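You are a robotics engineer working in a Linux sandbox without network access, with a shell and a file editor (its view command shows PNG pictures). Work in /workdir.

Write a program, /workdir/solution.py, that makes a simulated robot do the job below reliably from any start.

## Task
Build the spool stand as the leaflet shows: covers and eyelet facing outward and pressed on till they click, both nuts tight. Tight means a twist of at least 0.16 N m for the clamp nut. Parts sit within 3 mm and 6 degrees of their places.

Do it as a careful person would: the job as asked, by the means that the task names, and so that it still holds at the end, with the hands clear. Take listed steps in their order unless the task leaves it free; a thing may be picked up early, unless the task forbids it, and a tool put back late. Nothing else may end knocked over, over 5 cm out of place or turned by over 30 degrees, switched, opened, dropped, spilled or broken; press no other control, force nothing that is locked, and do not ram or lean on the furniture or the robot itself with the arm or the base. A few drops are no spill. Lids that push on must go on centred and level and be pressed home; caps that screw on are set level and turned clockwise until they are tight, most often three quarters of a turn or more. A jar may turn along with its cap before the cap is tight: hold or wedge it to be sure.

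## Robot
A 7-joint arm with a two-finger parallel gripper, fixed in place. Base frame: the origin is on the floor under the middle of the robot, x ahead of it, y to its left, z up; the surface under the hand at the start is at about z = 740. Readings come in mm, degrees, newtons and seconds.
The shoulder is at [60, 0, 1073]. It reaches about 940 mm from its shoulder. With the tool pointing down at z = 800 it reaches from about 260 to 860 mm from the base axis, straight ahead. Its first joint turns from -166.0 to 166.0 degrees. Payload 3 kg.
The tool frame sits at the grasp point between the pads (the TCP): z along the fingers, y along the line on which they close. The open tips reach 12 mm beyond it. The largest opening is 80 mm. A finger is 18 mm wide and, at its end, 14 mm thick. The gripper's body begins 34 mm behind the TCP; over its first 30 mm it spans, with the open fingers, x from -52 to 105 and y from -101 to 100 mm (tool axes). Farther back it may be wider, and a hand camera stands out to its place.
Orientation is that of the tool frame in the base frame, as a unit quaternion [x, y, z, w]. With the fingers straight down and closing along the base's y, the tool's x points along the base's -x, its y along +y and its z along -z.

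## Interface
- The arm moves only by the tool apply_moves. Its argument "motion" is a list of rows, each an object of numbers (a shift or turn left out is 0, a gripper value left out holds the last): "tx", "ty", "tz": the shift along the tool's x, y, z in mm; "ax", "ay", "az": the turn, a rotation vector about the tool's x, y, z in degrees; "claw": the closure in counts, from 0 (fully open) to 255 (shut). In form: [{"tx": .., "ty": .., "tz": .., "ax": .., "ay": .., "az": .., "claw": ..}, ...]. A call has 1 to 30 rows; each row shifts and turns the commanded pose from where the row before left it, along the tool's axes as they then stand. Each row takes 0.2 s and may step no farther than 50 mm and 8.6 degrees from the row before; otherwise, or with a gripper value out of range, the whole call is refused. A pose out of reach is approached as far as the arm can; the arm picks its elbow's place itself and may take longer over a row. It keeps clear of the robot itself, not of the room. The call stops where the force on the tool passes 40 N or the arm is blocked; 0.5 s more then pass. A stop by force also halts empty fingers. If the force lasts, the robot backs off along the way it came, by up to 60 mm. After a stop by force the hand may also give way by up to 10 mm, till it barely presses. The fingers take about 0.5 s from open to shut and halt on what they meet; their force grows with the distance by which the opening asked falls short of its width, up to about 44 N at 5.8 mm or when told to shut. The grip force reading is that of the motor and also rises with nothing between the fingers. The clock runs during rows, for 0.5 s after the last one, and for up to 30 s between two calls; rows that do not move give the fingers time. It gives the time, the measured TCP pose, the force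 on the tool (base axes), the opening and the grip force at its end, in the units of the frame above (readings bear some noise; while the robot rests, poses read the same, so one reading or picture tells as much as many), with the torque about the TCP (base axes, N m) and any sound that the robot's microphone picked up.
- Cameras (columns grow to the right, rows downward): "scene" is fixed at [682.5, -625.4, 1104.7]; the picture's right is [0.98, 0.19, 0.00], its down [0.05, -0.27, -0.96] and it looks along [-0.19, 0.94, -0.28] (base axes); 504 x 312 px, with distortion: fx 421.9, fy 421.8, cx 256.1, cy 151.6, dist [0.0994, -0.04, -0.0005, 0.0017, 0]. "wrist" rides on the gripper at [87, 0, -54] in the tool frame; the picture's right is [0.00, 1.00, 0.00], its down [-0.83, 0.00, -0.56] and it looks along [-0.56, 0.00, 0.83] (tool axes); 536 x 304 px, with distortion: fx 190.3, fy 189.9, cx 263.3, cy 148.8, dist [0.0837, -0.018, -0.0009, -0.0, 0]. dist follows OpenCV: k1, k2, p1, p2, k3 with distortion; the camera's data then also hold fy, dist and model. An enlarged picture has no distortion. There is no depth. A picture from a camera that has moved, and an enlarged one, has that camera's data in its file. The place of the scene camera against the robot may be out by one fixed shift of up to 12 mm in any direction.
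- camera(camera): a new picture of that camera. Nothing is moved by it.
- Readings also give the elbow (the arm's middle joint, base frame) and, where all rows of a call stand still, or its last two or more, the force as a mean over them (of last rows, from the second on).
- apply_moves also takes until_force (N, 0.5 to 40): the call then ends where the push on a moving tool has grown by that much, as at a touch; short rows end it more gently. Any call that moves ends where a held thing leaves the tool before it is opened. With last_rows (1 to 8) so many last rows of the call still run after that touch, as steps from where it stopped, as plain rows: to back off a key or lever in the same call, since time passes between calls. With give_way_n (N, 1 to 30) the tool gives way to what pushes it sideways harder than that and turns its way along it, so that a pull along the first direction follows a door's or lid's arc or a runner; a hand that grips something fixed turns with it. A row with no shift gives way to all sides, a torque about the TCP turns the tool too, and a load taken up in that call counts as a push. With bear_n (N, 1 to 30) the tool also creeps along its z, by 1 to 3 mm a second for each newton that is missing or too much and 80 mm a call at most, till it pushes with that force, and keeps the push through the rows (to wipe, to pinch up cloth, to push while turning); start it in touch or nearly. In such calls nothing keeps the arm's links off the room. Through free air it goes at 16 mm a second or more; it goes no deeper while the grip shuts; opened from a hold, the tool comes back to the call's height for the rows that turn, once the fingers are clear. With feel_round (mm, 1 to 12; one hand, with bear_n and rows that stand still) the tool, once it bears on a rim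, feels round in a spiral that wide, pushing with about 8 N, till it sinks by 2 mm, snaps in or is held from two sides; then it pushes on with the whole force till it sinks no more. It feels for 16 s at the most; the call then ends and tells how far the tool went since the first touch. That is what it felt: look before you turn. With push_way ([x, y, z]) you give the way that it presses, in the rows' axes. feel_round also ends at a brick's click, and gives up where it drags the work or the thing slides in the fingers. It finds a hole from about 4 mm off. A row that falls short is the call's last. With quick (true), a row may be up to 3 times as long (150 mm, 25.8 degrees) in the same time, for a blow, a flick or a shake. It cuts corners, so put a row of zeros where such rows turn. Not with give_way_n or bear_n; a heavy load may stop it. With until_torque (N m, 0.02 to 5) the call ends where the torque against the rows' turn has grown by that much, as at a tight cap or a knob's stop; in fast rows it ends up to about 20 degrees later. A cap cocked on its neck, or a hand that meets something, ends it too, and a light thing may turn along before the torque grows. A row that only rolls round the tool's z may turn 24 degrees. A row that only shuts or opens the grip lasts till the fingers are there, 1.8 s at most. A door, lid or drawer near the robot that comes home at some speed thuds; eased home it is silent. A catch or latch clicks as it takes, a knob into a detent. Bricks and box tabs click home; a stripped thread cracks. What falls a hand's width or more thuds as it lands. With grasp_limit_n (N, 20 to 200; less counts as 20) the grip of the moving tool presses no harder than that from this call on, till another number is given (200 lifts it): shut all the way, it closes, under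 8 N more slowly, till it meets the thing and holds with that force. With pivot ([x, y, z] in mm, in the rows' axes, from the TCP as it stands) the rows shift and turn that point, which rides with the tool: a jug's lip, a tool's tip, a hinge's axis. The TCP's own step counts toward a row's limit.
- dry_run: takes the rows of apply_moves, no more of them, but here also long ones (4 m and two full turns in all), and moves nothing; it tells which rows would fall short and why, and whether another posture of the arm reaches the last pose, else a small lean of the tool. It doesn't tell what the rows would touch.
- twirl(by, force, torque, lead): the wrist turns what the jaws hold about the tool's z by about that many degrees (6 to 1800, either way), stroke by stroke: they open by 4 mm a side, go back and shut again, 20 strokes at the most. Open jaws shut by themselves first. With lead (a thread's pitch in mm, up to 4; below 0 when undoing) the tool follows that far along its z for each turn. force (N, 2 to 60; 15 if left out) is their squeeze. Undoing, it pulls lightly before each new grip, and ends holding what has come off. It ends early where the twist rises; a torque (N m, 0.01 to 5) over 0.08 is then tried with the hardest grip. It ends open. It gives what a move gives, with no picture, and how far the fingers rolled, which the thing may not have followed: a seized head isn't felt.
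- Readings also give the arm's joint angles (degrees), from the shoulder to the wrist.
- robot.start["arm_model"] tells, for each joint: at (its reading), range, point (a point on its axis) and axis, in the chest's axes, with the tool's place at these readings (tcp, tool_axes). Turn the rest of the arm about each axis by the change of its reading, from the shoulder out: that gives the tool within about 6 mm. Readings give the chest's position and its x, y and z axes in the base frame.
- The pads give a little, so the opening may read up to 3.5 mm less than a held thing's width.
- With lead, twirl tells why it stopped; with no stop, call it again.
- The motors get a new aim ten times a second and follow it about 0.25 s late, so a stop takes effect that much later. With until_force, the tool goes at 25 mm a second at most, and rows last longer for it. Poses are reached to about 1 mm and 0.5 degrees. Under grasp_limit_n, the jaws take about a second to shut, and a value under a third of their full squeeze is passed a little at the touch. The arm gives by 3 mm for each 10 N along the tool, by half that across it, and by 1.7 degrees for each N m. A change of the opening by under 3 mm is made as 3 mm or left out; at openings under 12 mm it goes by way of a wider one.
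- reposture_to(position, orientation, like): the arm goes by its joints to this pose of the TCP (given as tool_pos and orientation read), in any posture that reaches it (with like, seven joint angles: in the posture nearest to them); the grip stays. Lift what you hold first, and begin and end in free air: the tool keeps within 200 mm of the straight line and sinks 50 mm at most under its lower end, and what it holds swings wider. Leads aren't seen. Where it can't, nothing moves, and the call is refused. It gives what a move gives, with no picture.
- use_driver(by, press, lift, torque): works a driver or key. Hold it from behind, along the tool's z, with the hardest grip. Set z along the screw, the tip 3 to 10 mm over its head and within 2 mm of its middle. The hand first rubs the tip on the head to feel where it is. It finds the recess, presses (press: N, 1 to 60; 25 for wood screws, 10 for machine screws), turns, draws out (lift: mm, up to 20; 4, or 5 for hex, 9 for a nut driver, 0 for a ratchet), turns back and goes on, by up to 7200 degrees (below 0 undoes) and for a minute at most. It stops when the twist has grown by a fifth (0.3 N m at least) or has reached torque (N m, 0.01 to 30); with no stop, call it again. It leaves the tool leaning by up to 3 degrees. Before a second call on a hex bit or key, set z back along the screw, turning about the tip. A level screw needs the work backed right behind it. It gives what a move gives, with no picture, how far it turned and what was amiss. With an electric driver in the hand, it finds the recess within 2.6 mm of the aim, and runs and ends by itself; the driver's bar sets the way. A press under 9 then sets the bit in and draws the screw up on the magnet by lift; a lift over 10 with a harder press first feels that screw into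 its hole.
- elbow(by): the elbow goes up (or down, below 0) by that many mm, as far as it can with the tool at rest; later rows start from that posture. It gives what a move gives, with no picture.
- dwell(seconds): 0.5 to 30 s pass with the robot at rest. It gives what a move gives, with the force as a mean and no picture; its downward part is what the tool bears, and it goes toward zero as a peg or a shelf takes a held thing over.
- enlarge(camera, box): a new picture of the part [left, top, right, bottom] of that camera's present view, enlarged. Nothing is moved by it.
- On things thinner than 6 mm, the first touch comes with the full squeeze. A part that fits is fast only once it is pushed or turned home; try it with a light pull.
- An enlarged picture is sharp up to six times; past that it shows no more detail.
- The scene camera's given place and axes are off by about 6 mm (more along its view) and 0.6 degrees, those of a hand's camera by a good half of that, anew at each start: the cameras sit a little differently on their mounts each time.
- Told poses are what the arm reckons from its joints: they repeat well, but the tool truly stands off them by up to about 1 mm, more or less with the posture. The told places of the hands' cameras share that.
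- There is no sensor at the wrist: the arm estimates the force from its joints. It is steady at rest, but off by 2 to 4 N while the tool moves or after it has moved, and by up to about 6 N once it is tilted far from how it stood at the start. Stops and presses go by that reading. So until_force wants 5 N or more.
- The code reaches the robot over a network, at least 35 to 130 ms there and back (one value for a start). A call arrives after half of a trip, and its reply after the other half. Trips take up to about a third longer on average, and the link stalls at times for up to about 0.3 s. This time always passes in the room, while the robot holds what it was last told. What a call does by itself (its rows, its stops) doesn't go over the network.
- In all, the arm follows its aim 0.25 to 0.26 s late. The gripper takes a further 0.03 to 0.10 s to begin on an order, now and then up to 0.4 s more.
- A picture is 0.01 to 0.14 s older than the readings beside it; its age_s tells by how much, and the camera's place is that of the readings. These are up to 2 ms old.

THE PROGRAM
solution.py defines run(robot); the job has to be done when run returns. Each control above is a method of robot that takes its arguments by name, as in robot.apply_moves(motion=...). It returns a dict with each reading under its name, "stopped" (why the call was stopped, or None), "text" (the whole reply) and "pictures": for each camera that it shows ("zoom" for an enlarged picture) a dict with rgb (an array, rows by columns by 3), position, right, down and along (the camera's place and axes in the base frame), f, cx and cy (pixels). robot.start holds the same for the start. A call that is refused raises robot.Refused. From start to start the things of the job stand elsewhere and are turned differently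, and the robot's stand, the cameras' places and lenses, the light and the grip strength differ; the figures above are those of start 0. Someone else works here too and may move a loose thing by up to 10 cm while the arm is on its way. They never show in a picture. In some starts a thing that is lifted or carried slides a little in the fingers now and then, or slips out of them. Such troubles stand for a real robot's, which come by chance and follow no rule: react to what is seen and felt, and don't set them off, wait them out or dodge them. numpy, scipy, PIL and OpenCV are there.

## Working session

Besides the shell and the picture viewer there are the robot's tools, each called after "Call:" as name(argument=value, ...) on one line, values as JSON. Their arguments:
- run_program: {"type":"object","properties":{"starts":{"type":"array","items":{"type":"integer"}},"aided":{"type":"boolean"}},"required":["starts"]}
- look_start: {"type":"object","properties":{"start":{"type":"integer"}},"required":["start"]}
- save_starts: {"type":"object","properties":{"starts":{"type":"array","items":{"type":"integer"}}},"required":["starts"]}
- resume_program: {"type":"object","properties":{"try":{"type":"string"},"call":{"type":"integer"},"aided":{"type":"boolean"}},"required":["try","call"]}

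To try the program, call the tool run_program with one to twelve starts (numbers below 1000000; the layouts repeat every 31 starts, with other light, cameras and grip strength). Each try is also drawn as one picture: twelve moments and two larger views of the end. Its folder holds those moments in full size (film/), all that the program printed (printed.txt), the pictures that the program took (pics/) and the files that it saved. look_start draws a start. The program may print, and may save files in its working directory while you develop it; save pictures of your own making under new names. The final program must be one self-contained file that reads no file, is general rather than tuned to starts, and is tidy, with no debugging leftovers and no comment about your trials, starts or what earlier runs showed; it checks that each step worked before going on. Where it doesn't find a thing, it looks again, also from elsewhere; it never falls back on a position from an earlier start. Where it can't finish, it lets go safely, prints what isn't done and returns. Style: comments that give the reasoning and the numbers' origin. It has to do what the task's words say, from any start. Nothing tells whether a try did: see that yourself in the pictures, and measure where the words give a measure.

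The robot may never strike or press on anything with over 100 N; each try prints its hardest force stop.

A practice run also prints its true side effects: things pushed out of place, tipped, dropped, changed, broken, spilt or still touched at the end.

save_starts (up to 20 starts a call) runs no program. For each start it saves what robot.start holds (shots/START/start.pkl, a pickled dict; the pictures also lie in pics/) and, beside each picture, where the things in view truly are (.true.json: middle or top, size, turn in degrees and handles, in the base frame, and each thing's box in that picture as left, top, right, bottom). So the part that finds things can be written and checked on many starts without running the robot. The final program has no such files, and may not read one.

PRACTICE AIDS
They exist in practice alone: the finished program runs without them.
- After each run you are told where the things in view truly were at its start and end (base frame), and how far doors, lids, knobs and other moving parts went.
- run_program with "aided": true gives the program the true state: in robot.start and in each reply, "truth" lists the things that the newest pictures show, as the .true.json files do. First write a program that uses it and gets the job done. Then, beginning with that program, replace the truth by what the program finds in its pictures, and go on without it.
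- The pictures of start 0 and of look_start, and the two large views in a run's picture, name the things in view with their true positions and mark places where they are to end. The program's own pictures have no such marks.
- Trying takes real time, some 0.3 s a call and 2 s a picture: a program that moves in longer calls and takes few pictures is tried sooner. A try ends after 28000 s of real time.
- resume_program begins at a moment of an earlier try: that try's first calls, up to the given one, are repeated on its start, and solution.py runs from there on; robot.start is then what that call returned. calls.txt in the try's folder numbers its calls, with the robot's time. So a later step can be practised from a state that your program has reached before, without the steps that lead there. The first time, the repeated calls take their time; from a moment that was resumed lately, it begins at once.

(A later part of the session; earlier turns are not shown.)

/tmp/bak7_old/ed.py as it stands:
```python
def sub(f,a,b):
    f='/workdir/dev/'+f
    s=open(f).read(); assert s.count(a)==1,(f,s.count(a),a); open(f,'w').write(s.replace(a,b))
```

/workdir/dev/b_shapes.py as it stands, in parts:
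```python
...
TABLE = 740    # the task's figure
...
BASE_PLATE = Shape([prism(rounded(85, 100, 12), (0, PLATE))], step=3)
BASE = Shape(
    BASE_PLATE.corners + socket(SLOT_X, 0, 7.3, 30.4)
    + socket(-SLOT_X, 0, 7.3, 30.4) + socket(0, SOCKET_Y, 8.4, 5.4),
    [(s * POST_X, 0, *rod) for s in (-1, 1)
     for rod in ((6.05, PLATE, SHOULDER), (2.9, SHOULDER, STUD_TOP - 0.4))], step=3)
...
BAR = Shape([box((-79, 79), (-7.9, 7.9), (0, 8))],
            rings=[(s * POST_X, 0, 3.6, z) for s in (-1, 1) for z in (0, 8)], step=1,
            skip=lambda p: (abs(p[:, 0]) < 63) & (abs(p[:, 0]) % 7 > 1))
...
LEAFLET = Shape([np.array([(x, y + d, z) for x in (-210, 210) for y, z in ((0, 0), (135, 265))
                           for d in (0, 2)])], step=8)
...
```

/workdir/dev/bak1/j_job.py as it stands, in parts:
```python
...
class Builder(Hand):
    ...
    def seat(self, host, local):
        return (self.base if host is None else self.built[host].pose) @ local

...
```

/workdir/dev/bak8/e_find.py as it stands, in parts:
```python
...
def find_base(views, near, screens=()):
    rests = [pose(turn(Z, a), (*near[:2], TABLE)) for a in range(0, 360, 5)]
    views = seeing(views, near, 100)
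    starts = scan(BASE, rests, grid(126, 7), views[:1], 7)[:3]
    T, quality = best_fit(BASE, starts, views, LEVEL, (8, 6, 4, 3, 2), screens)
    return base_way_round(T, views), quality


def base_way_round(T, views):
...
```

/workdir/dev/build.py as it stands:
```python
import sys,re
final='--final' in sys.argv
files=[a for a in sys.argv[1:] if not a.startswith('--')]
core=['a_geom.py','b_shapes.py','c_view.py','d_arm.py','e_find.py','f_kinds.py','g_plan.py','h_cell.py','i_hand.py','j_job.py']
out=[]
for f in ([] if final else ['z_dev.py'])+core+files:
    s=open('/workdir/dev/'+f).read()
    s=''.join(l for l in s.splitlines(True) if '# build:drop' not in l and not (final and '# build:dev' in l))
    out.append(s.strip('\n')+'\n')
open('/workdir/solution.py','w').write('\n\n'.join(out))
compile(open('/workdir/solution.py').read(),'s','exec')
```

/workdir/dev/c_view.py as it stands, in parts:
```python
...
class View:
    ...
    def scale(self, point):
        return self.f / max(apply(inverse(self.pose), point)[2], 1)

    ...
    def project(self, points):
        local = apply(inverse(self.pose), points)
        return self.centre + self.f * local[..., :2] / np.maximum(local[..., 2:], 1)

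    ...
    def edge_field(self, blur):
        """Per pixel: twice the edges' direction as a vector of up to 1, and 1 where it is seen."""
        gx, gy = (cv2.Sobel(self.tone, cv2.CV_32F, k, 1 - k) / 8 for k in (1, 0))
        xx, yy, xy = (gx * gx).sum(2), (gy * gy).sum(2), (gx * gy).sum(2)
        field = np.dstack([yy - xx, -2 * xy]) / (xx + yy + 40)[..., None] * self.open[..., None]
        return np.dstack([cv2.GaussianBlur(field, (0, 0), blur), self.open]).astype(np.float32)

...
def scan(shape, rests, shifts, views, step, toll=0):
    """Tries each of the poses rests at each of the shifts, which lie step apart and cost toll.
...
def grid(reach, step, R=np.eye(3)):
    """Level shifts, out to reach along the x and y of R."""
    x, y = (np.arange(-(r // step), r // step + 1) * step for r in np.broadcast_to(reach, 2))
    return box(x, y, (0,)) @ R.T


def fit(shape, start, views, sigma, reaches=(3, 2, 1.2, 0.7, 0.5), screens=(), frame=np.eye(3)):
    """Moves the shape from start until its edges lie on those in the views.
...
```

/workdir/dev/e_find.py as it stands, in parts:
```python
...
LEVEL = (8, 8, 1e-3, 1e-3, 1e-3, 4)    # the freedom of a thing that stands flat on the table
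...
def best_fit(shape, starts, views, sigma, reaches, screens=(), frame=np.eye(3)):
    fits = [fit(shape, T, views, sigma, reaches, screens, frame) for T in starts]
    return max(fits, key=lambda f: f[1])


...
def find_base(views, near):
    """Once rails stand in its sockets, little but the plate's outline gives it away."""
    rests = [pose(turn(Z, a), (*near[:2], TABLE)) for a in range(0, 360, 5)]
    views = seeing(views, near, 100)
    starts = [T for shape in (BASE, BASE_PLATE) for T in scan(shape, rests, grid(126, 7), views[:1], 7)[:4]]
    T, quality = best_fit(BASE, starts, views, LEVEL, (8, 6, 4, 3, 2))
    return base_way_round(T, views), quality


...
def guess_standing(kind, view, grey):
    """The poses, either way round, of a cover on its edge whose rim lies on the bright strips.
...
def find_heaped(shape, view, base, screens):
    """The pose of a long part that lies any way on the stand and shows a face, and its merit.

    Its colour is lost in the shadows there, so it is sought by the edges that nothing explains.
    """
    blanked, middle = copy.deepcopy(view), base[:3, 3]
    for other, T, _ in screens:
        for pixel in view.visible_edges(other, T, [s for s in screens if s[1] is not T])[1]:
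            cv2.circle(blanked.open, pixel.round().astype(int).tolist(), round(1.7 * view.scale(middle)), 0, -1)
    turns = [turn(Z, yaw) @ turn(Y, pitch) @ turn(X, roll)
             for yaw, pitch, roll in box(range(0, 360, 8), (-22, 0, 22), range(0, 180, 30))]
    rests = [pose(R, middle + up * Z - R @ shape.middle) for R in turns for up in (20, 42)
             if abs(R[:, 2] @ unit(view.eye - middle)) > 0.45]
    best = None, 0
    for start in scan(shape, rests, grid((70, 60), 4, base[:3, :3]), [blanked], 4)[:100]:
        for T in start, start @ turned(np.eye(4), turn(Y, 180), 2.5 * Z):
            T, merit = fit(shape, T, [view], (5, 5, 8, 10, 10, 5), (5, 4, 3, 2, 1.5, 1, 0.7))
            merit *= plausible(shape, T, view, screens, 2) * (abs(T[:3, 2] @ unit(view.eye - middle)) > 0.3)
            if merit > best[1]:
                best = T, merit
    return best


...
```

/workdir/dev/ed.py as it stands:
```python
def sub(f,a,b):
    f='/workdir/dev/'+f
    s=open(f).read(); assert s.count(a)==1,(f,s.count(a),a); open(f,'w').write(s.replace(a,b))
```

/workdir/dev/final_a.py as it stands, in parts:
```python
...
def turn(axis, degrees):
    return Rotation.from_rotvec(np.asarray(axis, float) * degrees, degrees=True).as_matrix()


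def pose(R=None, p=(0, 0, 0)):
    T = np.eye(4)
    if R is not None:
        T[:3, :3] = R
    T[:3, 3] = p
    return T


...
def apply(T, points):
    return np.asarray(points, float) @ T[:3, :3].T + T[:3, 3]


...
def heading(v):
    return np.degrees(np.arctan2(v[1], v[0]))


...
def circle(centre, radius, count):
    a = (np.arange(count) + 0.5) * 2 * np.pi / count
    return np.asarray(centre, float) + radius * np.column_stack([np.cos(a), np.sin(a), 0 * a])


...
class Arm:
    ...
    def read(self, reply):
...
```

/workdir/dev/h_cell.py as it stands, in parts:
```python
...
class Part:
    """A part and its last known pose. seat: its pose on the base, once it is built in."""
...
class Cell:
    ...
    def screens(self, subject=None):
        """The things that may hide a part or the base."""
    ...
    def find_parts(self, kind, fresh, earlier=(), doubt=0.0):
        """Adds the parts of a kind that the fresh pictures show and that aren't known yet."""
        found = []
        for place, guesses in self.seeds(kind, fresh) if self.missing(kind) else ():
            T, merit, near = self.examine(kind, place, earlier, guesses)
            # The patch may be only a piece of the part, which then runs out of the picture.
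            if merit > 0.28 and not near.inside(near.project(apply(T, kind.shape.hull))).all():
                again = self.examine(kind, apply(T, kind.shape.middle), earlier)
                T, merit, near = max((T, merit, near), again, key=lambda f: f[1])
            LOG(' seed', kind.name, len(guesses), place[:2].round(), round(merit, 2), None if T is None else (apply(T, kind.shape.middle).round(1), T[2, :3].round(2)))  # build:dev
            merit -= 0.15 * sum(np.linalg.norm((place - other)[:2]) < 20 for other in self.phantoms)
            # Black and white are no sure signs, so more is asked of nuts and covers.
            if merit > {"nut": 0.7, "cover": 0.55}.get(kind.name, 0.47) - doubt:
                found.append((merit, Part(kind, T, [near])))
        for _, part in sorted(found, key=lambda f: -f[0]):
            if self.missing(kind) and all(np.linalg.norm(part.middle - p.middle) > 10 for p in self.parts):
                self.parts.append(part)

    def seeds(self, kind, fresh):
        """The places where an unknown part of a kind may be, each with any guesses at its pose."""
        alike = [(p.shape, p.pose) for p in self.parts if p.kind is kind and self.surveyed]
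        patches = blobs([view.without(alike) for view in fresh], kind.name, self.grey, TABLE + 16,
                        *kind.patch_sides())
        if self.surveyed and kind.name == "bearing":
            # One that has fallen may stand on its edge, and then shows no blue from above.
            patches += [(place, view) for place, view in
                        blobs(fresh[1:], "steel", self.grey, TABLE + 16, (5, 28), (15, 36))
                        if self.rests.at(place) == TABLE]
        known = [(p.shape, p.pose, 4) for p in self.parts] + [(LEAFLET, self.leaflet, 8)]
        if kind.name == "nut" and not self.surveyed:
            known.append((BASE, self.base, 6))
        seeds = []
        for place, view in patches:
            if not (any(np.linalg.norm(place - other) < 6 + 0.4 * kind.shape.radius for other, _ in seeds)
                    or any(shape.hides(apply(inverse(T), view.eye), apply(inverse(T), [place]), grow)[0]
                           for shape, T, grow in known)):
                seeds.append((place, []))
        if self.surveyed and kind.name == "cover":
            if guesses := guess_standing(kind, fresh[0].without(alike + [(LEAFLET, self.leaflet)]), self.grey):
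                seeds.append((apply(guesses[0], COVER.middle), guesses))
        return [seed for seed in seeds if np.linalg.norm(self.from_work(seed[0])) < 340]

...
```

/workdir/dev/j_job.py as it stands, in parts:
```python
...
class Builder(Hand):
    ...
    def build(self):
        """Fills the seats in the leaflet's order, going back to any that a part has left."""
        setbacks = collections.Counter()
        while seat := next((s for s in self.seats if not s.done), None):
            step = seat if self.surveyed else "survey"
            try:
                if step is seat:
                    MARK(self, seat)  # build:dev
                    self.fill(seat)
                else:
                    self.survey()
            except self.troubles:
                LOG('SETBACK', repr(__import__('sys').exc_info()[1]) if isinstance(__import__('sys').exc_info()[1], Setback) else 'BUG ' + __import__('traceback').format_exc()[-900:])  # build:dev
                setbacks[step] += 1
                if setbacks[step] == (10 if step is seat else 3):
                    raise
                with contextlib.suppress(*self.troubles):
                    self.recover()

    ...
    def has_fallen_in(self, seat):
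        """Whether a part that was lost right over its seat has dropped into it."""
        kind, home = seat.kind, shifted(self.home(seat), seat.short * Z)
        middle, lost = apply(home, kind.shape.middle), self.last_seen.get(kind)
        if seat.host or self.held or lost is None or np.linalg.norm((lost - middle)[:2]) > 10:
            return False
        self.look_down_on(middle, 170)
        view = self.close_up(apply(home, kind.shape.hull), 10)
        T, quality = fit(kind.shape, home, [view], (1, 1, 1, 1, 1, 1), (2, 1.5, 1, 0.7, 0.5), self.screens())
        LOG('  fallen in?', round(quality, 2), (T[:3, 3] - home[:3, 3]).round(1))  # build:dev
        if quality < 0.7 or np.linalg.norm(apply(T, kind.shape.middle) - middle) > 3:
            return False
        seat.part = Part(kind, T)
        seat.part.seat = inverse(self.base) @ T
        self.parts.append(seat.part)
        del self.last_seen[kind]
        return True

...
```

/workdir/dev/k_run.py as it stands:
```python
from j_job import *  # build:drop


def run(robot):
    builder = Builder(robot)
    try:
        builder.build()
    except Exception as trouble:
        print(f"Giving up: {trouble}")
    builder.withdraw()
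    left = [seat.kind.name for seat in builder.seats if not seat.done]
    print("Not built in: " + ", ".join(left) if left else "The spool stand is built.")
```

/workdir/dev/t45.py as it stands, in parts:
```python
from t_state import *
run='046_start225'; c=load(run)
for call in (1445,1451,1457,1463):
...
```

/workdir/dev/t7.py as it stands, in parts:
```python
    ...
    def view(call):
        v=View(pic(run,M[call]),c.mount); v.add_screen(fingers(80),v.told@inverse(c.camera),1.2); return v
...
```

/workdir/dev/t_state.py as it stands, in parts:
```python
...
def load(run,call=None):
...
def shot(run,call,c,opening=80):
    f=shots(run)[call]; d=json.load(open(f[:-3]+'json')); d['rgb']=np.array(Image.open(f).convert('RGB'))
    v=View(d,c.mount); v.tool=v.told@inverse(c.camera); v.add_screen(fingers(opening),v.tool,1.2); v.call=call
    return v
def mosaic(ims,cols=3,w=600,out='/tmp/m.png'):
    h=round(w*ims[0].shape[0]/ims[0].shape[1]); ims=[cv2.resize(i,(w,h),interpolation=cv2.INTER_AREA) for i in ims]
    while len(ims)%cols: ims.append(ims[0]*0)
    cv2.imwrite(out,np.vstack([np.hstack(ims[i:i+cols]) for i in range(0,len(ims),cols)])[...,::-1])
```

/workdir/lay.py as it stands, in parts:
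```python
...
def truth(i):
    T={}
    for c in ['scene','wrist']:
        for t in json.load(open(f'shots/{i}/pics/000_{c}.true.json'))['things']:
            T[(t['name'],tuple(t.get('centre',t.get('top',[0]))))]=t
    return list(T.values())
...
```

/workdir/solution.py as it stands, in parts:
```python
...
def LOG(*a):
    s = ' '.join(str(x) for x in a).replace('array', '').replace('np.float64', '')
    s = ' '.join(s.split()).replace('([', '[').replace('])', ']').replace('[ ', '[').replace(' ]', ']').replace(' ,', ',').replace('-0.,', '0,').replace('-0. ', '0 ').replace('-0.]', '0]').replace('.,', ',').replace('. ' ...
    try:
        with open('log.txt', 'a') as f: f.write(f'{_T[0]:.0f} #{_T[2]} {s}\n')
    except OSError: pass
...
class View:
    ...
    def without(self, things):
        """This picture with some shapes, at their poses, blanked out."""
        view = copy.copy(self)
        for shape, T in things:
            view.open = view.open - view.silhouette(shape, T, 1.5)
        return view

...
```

```bash
cd /workdir/dev; grep -n "def edge_field" -A22 c_view.py; cat > t46.py <<'E'
from t_state import *
run='046_start225'; c=load(run)
v=shot(run,1445,c,23)
rests=[pose(turn(Z,a),(474,293,TABLE)) for a in range(0,180,5)]
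for step in (7,4):
  st=scan(BASE_PLATE,rests,grid(126,step),[v],step)
  print([(T[:2,3].round().tolist(),round(heading(T[:,0]))) for T in st[:6]],[(i,T[:2,3].round()) for i,T in enumerate(st) if round(heading(T[:,0]))==140])
T0=pose(turn(Z,140),(481,323,740)); T,q=fit(BASE,T0,[v],LEVEL,(8,6,4,3,2)); print(T[:3,3],heading(T[:,0]),q, fit(BASE_PLATE,T0,[v],LEVEL,(8,6,4,3,2))[1])
f=v.edge_field(max(1,.5*7*v.scale(T0[:3,3])))
im=v.rgb.copy()
for p in v.project(apply(T,BASE_PLATE.points)): cv2.circle(im,p.round().astype(int).tolist(),0,(255,0,0))
mosaic([im,(np.dstack([np.hypot(f[...,0],f[...,1])]*3)*255).clip(0,255).astype(np.uint8)],2,640)
E
python3 t46.py
```

```text
104:    def edge_field(self, blur):
105-        """Per pixel: twice the edges' direction as a vector of up to 1, and 1 where it is seen."""
106-        gx, gy = (cv2.Sobel(self.tone, cv2.CV_32F, k, 1 - k) / 8 for k in (1, 0))
107-        xx, yy, xy = (gx * gx).sum(2), (gy * gy).sum(2), (gx * gy).sum(2)
108-        field = np.dstack([yy - xx, -2 * xy]) / (xx + yy + 40)[..., None] * self.open[..., None]
109-        return np.dstack([cv2.GaussianBlur(field, (0, 0), blur), self.open]).astype(np.float32)
110-
111-    def gradient(self, points, normals):
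112-        """How far each point's image moves along its normal as the point moves (px per mm)."""
113-        local = apply(inverse(self.pose), points)
114-        depth = local[:, 2:]
115-        back = -(normals * local[:, :2]).sum(1, keepdims=True) / depth
116-        return (self.f / depth * np.hstack([normals, back])) @ self.pose[:3, :3].T
117-
118-
119-def scan(shape, rests, shifts, views, step, toll=0):
120-    """Tries each of the poses rests at each of the shifts, which lie step apart and cost toll.
121-
122-    Returns the best place for each pose, those first whose edges the views bear out best.
123-    """
124-    fields = [v.edge_field(max(1, 0.5 * step * v.scale(rests[0][:3, 3]))) for v in views]
125-    found = []
126-    for T in rests:
[([460.0, 216.0], 140), ([460.0, 216.0], 135), ([383.0, 300.0], 130), ([383.0, 300.0], 125), ([453.0, 230.0], 45), ([453.0, 237.0], 50)] [(0, array([460., 216.]))]
[([458.0, 213.0], 140), ([458.0, 213.0], 135), ([386.0, 301.0], 130), ([458.0, 233.0], 50), ([406.0, 297.0], 40), ([458.0, 233.0], 45)] [(0, array([458., 213.]))]
[481.48 323.12 740.  ] 139.86115409098284 0.4995112414467253 0.9194915254237288
```

View /tmp/m.png

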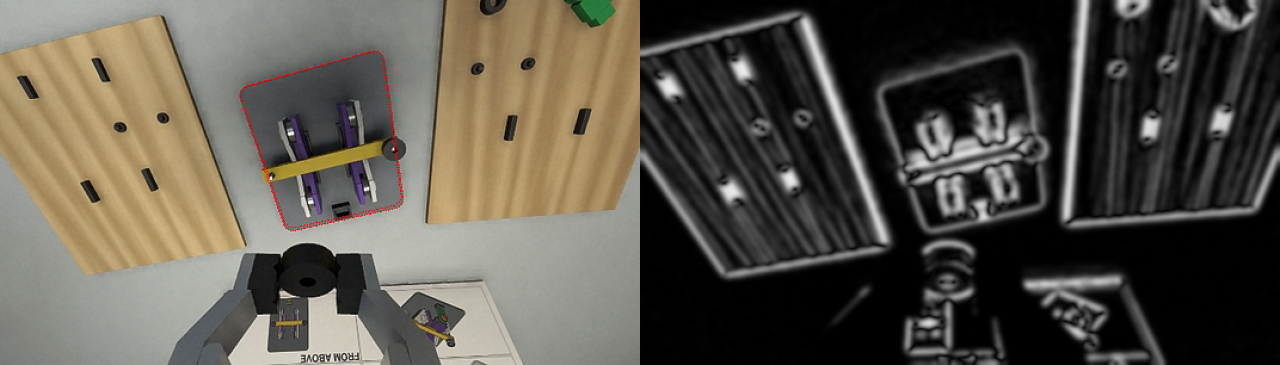

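```bash
cd /workdir/dev; PYTHONPATH=. python3 - <<'E'
from ed import sub
sub('e_find.py','''    """Once rails stand in its sockets, little but the plate's outline gives it away."""
''','')
sub('e_find.py','''    starts = [T for shape in (BASE, BASE_PLATE) for T in scan(shape, rests, grid(126, 7), views[:1], 7)[:4]]
''','''    starts = scan(BASE, rests, grid(126, 7), views[:1], 7)[:3]
    # Rails hide the sockets. The plate's outline is faint, so it gets a try in each small square.
    plates = [scan(BASE_PLATE, rests[:36], square + grid(14, 7), views[:1], 7)[0] for square in grid(105, 35)]
    starts.append(best_fit(BASE_PLATE, plates, views[:1], LEVEL, (8, 5, 3, 2))[0])
''')
sub('j_job.py',"        if quality < 0.7 or np.linalg.norm(apply(T, kind.shape.middle) - middle) > 3:","        if quality < 0.7 or np.linalg.norm(apply(T, kind.shape.middle) - middle) > 2:")
E
sed -i '/^k=\[k for/,$d' t45.py; python3 t45.py; grep -h "seed bar" ../runs/04[36]*/log.txt | awk '$1<200' | sed 's/.*\] \([01]\.[0-9]*\) .*/\1/' | sort -n | tr '\n' ' '; sed -n '/^def fit(/,/^def match/p' c_view.py
```

```text
[482. 323. 740.] 140 0.5 4.3
[482. 324. 740.] 140 0.54 4.3
[481. 323. 740.] 140 0.52 4.3
[481. 323. 740.] 140 0.51 4.1
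0.21 0.69 0.71 0.71 0.72 0.72 0.73 0.74 0.75 0.77 0.78 0.78 0.8 0.83 0.89 0.9 0.93 0.95 0.97 0.98 0.99 0.99 1.0 1.0 1.06 def fit(shape, start, views, sigma, reaches=(3, 2, 1.2, 0.7, 0.5), screens=(), frame=np.eye(3)):
    """Moves the shape from start until its edges lie on those in the views.

    sigma: how far start may be off (mm along, then degrees about, the axes of frame).
    reaches: how far edges are sought in each round (mm).
    Returns the pose and the share of the edges that were found where the pose puts them.
    """
    both = np.kron(np.eye(2), frame)
    prior = both @ np.diag((np.asarray(sigma, float) * np.repeat([1, np.pi / 180], 3)) ** -2) @ both.T
    T, moved = start, np.zeros(6)
    for reach in reaches:
        centre = apply(T, shape.middle)
        normal, pull = prior.copy(), -prior @ moved
        for view in views:
            points, slope, miss, weight, _ = measure(view, shape, T, reach, screens)
            # In any picture all edges may seem 0.12 mm too far out or in, which isn't depth.
            swell = (slope * (points - centre)).sum(1, keepdims=True) / shape.radius
            rows = np.hstack([slope, np.cross(points - centre, slope), miss[:, None], swell])
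            sums = rows.T @ (rows * weight[:, None])
            sums -= np.outer(sums[7], sums[7]) / (sums[7, 7] + 0.12 ** -2)
            normal += sums[:6, :6]
            pull += sums[:6, 6]
        step = np.linalg.solve(normal, pull)
        moved += step
        T = shifted(turned(T, Rotation.from_rotvec(step[3:]).as_matrix(), centre), step[:3])
    return T, match(shape, T, views, screens)


def measure(view, shape, T, reach, screens=()):
    """Edge points, how their misses change with position, the misses (mm), weights and hits."""
    local, pixels, normals = view.visible_edges(shape, T, screens)
    points = apply(T, local)
    if len(points) < 6:
        return points[:0], points[:0], np.zeros(0), np.zeros(0), np.zeros(0, bool)
    scale = view.f / np.median(apply(inverse(view.pose), points)[:, 2])
    width = max(2.0, reach * scale)
    offset, contrast = view.find_edges(pixels, normals, width)
    # Neighbouring points share the model's errors, so each counts as good to 0.4 mm only.
    error = max(0.4, 0.7 / scale)
    weight = (contrast > 2.5) * contrast / (contrast + 8) / (1 + (offset / (0.35 * width)) ** 2)
    hits = (contrast > 2.5) & (abs(offset) < max(0.9, 0.3 * scale))
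    return points, view.gradient(points, normals) / scale, offset / scale, weight / error ** 2, hits


def match(shape, T, views, screens=()):
```

```bash
cd /workdir/dev; PYTHONPATH=. python3 - <<'E'
from ed import sub
sub('h_cell.py','''            # Black and white are no sure signs, so more is asked of nuts and covers.
            if merit > {"nut": 0.7, "cover": 0.55}.get(kind.name, 0.47) - doubt:
                found.append((merit, Part(kind, T, [near])))
''','''            # Black and white are no sure signs, so more is asked of nuts and covers. The straight
            # edges of a bar that has fallen onto the stand fit fairly well at any height.
            asked = {"nut": 0.7, "cover": 0.55, "bar": 0.66 if self.surveyed else 0.47}.get(kind.name, 0.47)
            if merit > asked - doubt:
                found.append((merit, Part(kind, T, [near])))
''')
sub('e_find.py',"for R in turns for up in (20, 42)\n","for R in turns for up in (20, 42, 60)\n")
E
cat > t47.py <<'E'
from t_state import *
for run,calls in (('046_start218',(916,924,945)),('046_start220',range(1045,1075))):
  c=load(run,sorted(int(f.split('_')[-1][:-4]) for f in glob.glob(f'/workdir/runs/{run}/state_*.bin') if int(f.split('_')[-1][:-4])>=calls[0]-14)[0])
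  c.parts=[p for p in c.parts if p.kind.name!='bar']
  L=open(f'/workdir/runs/{run}/log.txt').read()
  for call in [x for x in calls if f'#{x} seed bar' in L][:3]:
    v=shot(run,call,c); t=time.time()
    T,m=find_heaped(BAR,v,c.base,c.screens()+[(BASE,c.base,.3)]); print(run,call,round(m,2),apply(T,BAR.middle).round(1),T[2,:3].round(2),round(time.time()-t))
E
python3 t47.py;  cd ../runs; s=220; awk '/DROP bar/{f=1} f' 046_start$s/log.txt | grep -v "inspect\| cost \|STEP\|seed [^b]\|seed be" | cut -d' ' -f2- | cut -c1-110 | head -8; python3 - <<E
import ast
last=None; n=0
for l in open('046_start$s/truth.txt'):
    c,t=l.split(' ',1); t=[x for x in ast.literal_eval(t) if x[0]=='bar']
    if int(c)>1000 and t and t!=last: print(c,t); last=t
E
```

```text
046_start218 916 0.68 [547.1 248.3 800.5] [ 0.03 -0.    1.  ] 32
046_start218 924 0.27 [568.3 266.  767.7] [-0.8   0.01  0.59] 32
046_start218 945 0.52 [547.9 249.3 790.5] [-0.2   0.03 -0.98] 31
046_start220 1050 0.42 [543.6 323.8 800.6] [0.35 0.47 0.81] 32
046_start220 1057 0.45 [549.7 337.2 805.8] [0.37 0.11 0.92] 32
046_start220 1064 0.56 [548.  333.  778.1] [ 0.22  0.4  -0.89] 31
#1039 DROP bar [0 -1 104]
#1050 seed bar 0 [552 351] 0.43 ([562.5 342.5 758] [0 0 1])
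#1057 seed bar 0 [539 343] 0.14 ([537.7 343.3 759.8] [0.01 -0.1 0.99])
#1063 gone nut
#1064 seed bar 0 [568 344] 0.45 ([553.4 352.8 758] [0 0 1])
#1075 seed bar 0 [552 367] 0.37 ([558.1 352.9 758] [0 0 1])
#1077 heaped bar 0.55 ([552.1 336.6 779.7] [-0.19 0.29 0.94])
#1079 heaped bar 0.64 ([567.5 340.5 788.3] [-0.47 -0.29 -0.83])
1006 [('bar', 617, 48, 758, -45, 0)]
1045 [('bar', 543, 345, 791, -49, 85)]
1230 [('bar', 539, 342, 792, -54, 93)]
1234 [('bar', 539, 342, 792, -54, 89)]
```

```bash
cd /workdir/dev; PYTHONPATH=. python3 - <<'E'
from ed import sub
sub('j_job.py','''            except self.troubles:
                LOG('SETBACK\'''','''            except self.troubles as trouble:
                print(f"Setback at {self.arm.reply['t']:.0f} s, with the {seat.kind.name} next: {trouble}")
                LOG('SETBACK\'''')
E
python3 build.py --final k_run.py; python3 lint.py; awk 'length>110{print FILENAME": "FNR": "length}' ../solution.py; sed -n 1,40p ../solution.py; grep -n "LOG\|SHOW\|KEEP\|TRACE\|open(" ../solution.py
```

```text
undefined []
unused global []
unused attr set()
lines 2592 longest [113, 112, 111, 110, 110, 109, 109, 109, 108, 108, 108, 108]
../solution.py: 329: 113
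../solution.py: 977: 112
../solution.py: 1812: 111
"""Builds the spool stand: rails, bearings, covers, clamp bar, nuts, guide and eyelet, in that order.

Things are found by fitting the edges of solid models to enlarged pictures from the hand's camera.
A part that lies flat but is built in upright is first stood up on a board and then taken anew.
Each part is looked at in the fingers, slid in by feel, and looked at again in its seat. When a
step goes wrong, the hand backs out, the table is looked over, and the step begins again.
"""
import collections
import contextlib
import copy
import functools
import itertools

import cv2
import numpy as np
from scipy import ndimage
from scipy.spatial import ConvexHull
from scipy.spatial.transform import Rotation

X, Y, Z = np.eye(3)


# ---------------------------------------------------------------- geometry
# A pose is a 4 x 4 matrix; lengths are in mm and angles in degrees.

def unit(v):
    v = np.asarray(v, float)
    return v / np.linalg.norm(v, axis=-1, keepdims=True)


def turn(axis, degrees):
    return Rotation.from_rotvec(np.asarray(axis, float) * degrees, degrees=True).as_matrix()


def pose(R=None, p=(0, 0, 0)):
    T = np.eye(4)
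    if R is not None:
        T[:3, :3] = R
    T[:3, 3] = p
    return T
```

```bash
cd /workdir/dev; sed -n '329p;977p;1812p' ../solution.py; PYTHONPATH=. python3 - <<'E'
from ed import sub
sub('e_find.py','''            cv2.circle(blanked.open, pixel.round().astype(int).tolist(), round(1.7 * view.scale(middle)), 0, -1)
''','''            cv2.circle(blanked.open, pixel.round().astype(int).tolist(), width, 0, -1)
''')
sub('e_find.py','''    blanked, middle = copy.deepcopy(view), base[:3, 3]
''','''    blanked, middle = copy.deepcopy(view), base[:3, 3]
    width = round(1.7 * view.scale(middle))
''')
sub('h_cell.py','''            if guesses := guess_standing(kind, fresh[0].without(alike + [(LEAFLET, self.leaflet)]), self.grey):
''','''            view = fresh[0].without(alike + [(LEAFLET, self.leaflet)])
            if guesses := guess_standing(kind, view, self.grey):
''')
E
grep -n "COVER_RIM =" -A2 b_shapes.py; sed -n 50,57p b_shapes.py
```

```text
            cv2.polylines(drawn, [outline], True, 1, int(np.clip(2 * grow * self.scale(corners.mean(0)), 1, 60)))
            cv2.circle(blanked.open, pixel.round().astype(int).tolist(), round(1.7 * view.scale(middle)), 0, -1)
            if guesses := guess_standing(kind, fresh[0].without(alike + [(LEAFLET, self.leaflet)]), self.grey):
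57:COVER_RIM = np.array([(x, np.interp(abs(x), (8.6, 8.7, 30.2, 30.3), (13.2, 20.4, 33.4, 35.3)), 2.5)
58-                      for x in range(-55, 56, 5)])
59-# Only its ends show where the bar is lengthwise, so its long edges are mostly left out.
                             box((-28, 28), (12.1, 23.9), (0, 13.3))],
    [(s * PIN_X, PIN_Y, 3.85, 4.8, PIN_TIP - 1) for s in (-1, 1)],
    [(s * PIN_X, PIN_Y, 2.9, PIN_TIP) for s in (-1, 1)])
COVER = Shape(side_plate(0, 5), [(s * PIN_X, 21.5, 7.95, 5, 7.5) for s in (-1, 1)],
              [(s * PIN_X, 21.5, 4.6, 0) for s in (-1, 1)])
COVER_HOLES = Shape(side_plate(0, 5), rings=[(s * PIN_X, 21.5, 4.6, 0) for s in (-1, 1)], step=1,
                    skip=lambda p: np.hypot(abs(p[:, 0]) - PIN_X, p[:, 1] - 21.5) > 5)
COVER_RIM = np.array([(x, np.interp(abs(x), (8.6, 8.7, 30.2, 30.3), (13.2, 20.4, 33.4, 35.3)), 2.5)
```

```bash
cd /workdir/dev; PYTHONPATH=. python3 - <<'E'
from ed import sub
sub('c_view.py','''            cv2.polylines(drawn, [outline], True, 1, int(np.clip(2 * grow * self.scale(corners.mean(0)), 1, 60)))
''','''            width = np.clip(2 * grow * self.scale(corners.mean(0)), 1, 60)
            cv2.polylines(drawn, [outline], True, 1, int(width))
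''')
E
python3 build.py --final k_run.py; python3 lint.py; cp ../solution.py final_b.py; mkdir -p bak9; cp [a-k]_*.py bak9/; sed -n 1,12p ../runs/046_start217/calls.txt >/dev/null
```

```text
undefined []
unused global []
unused attr set()
lines 2595 longest [110, 110, 109, 109, 109, 108, 108, 108, 108, 108, 108, 107]
```

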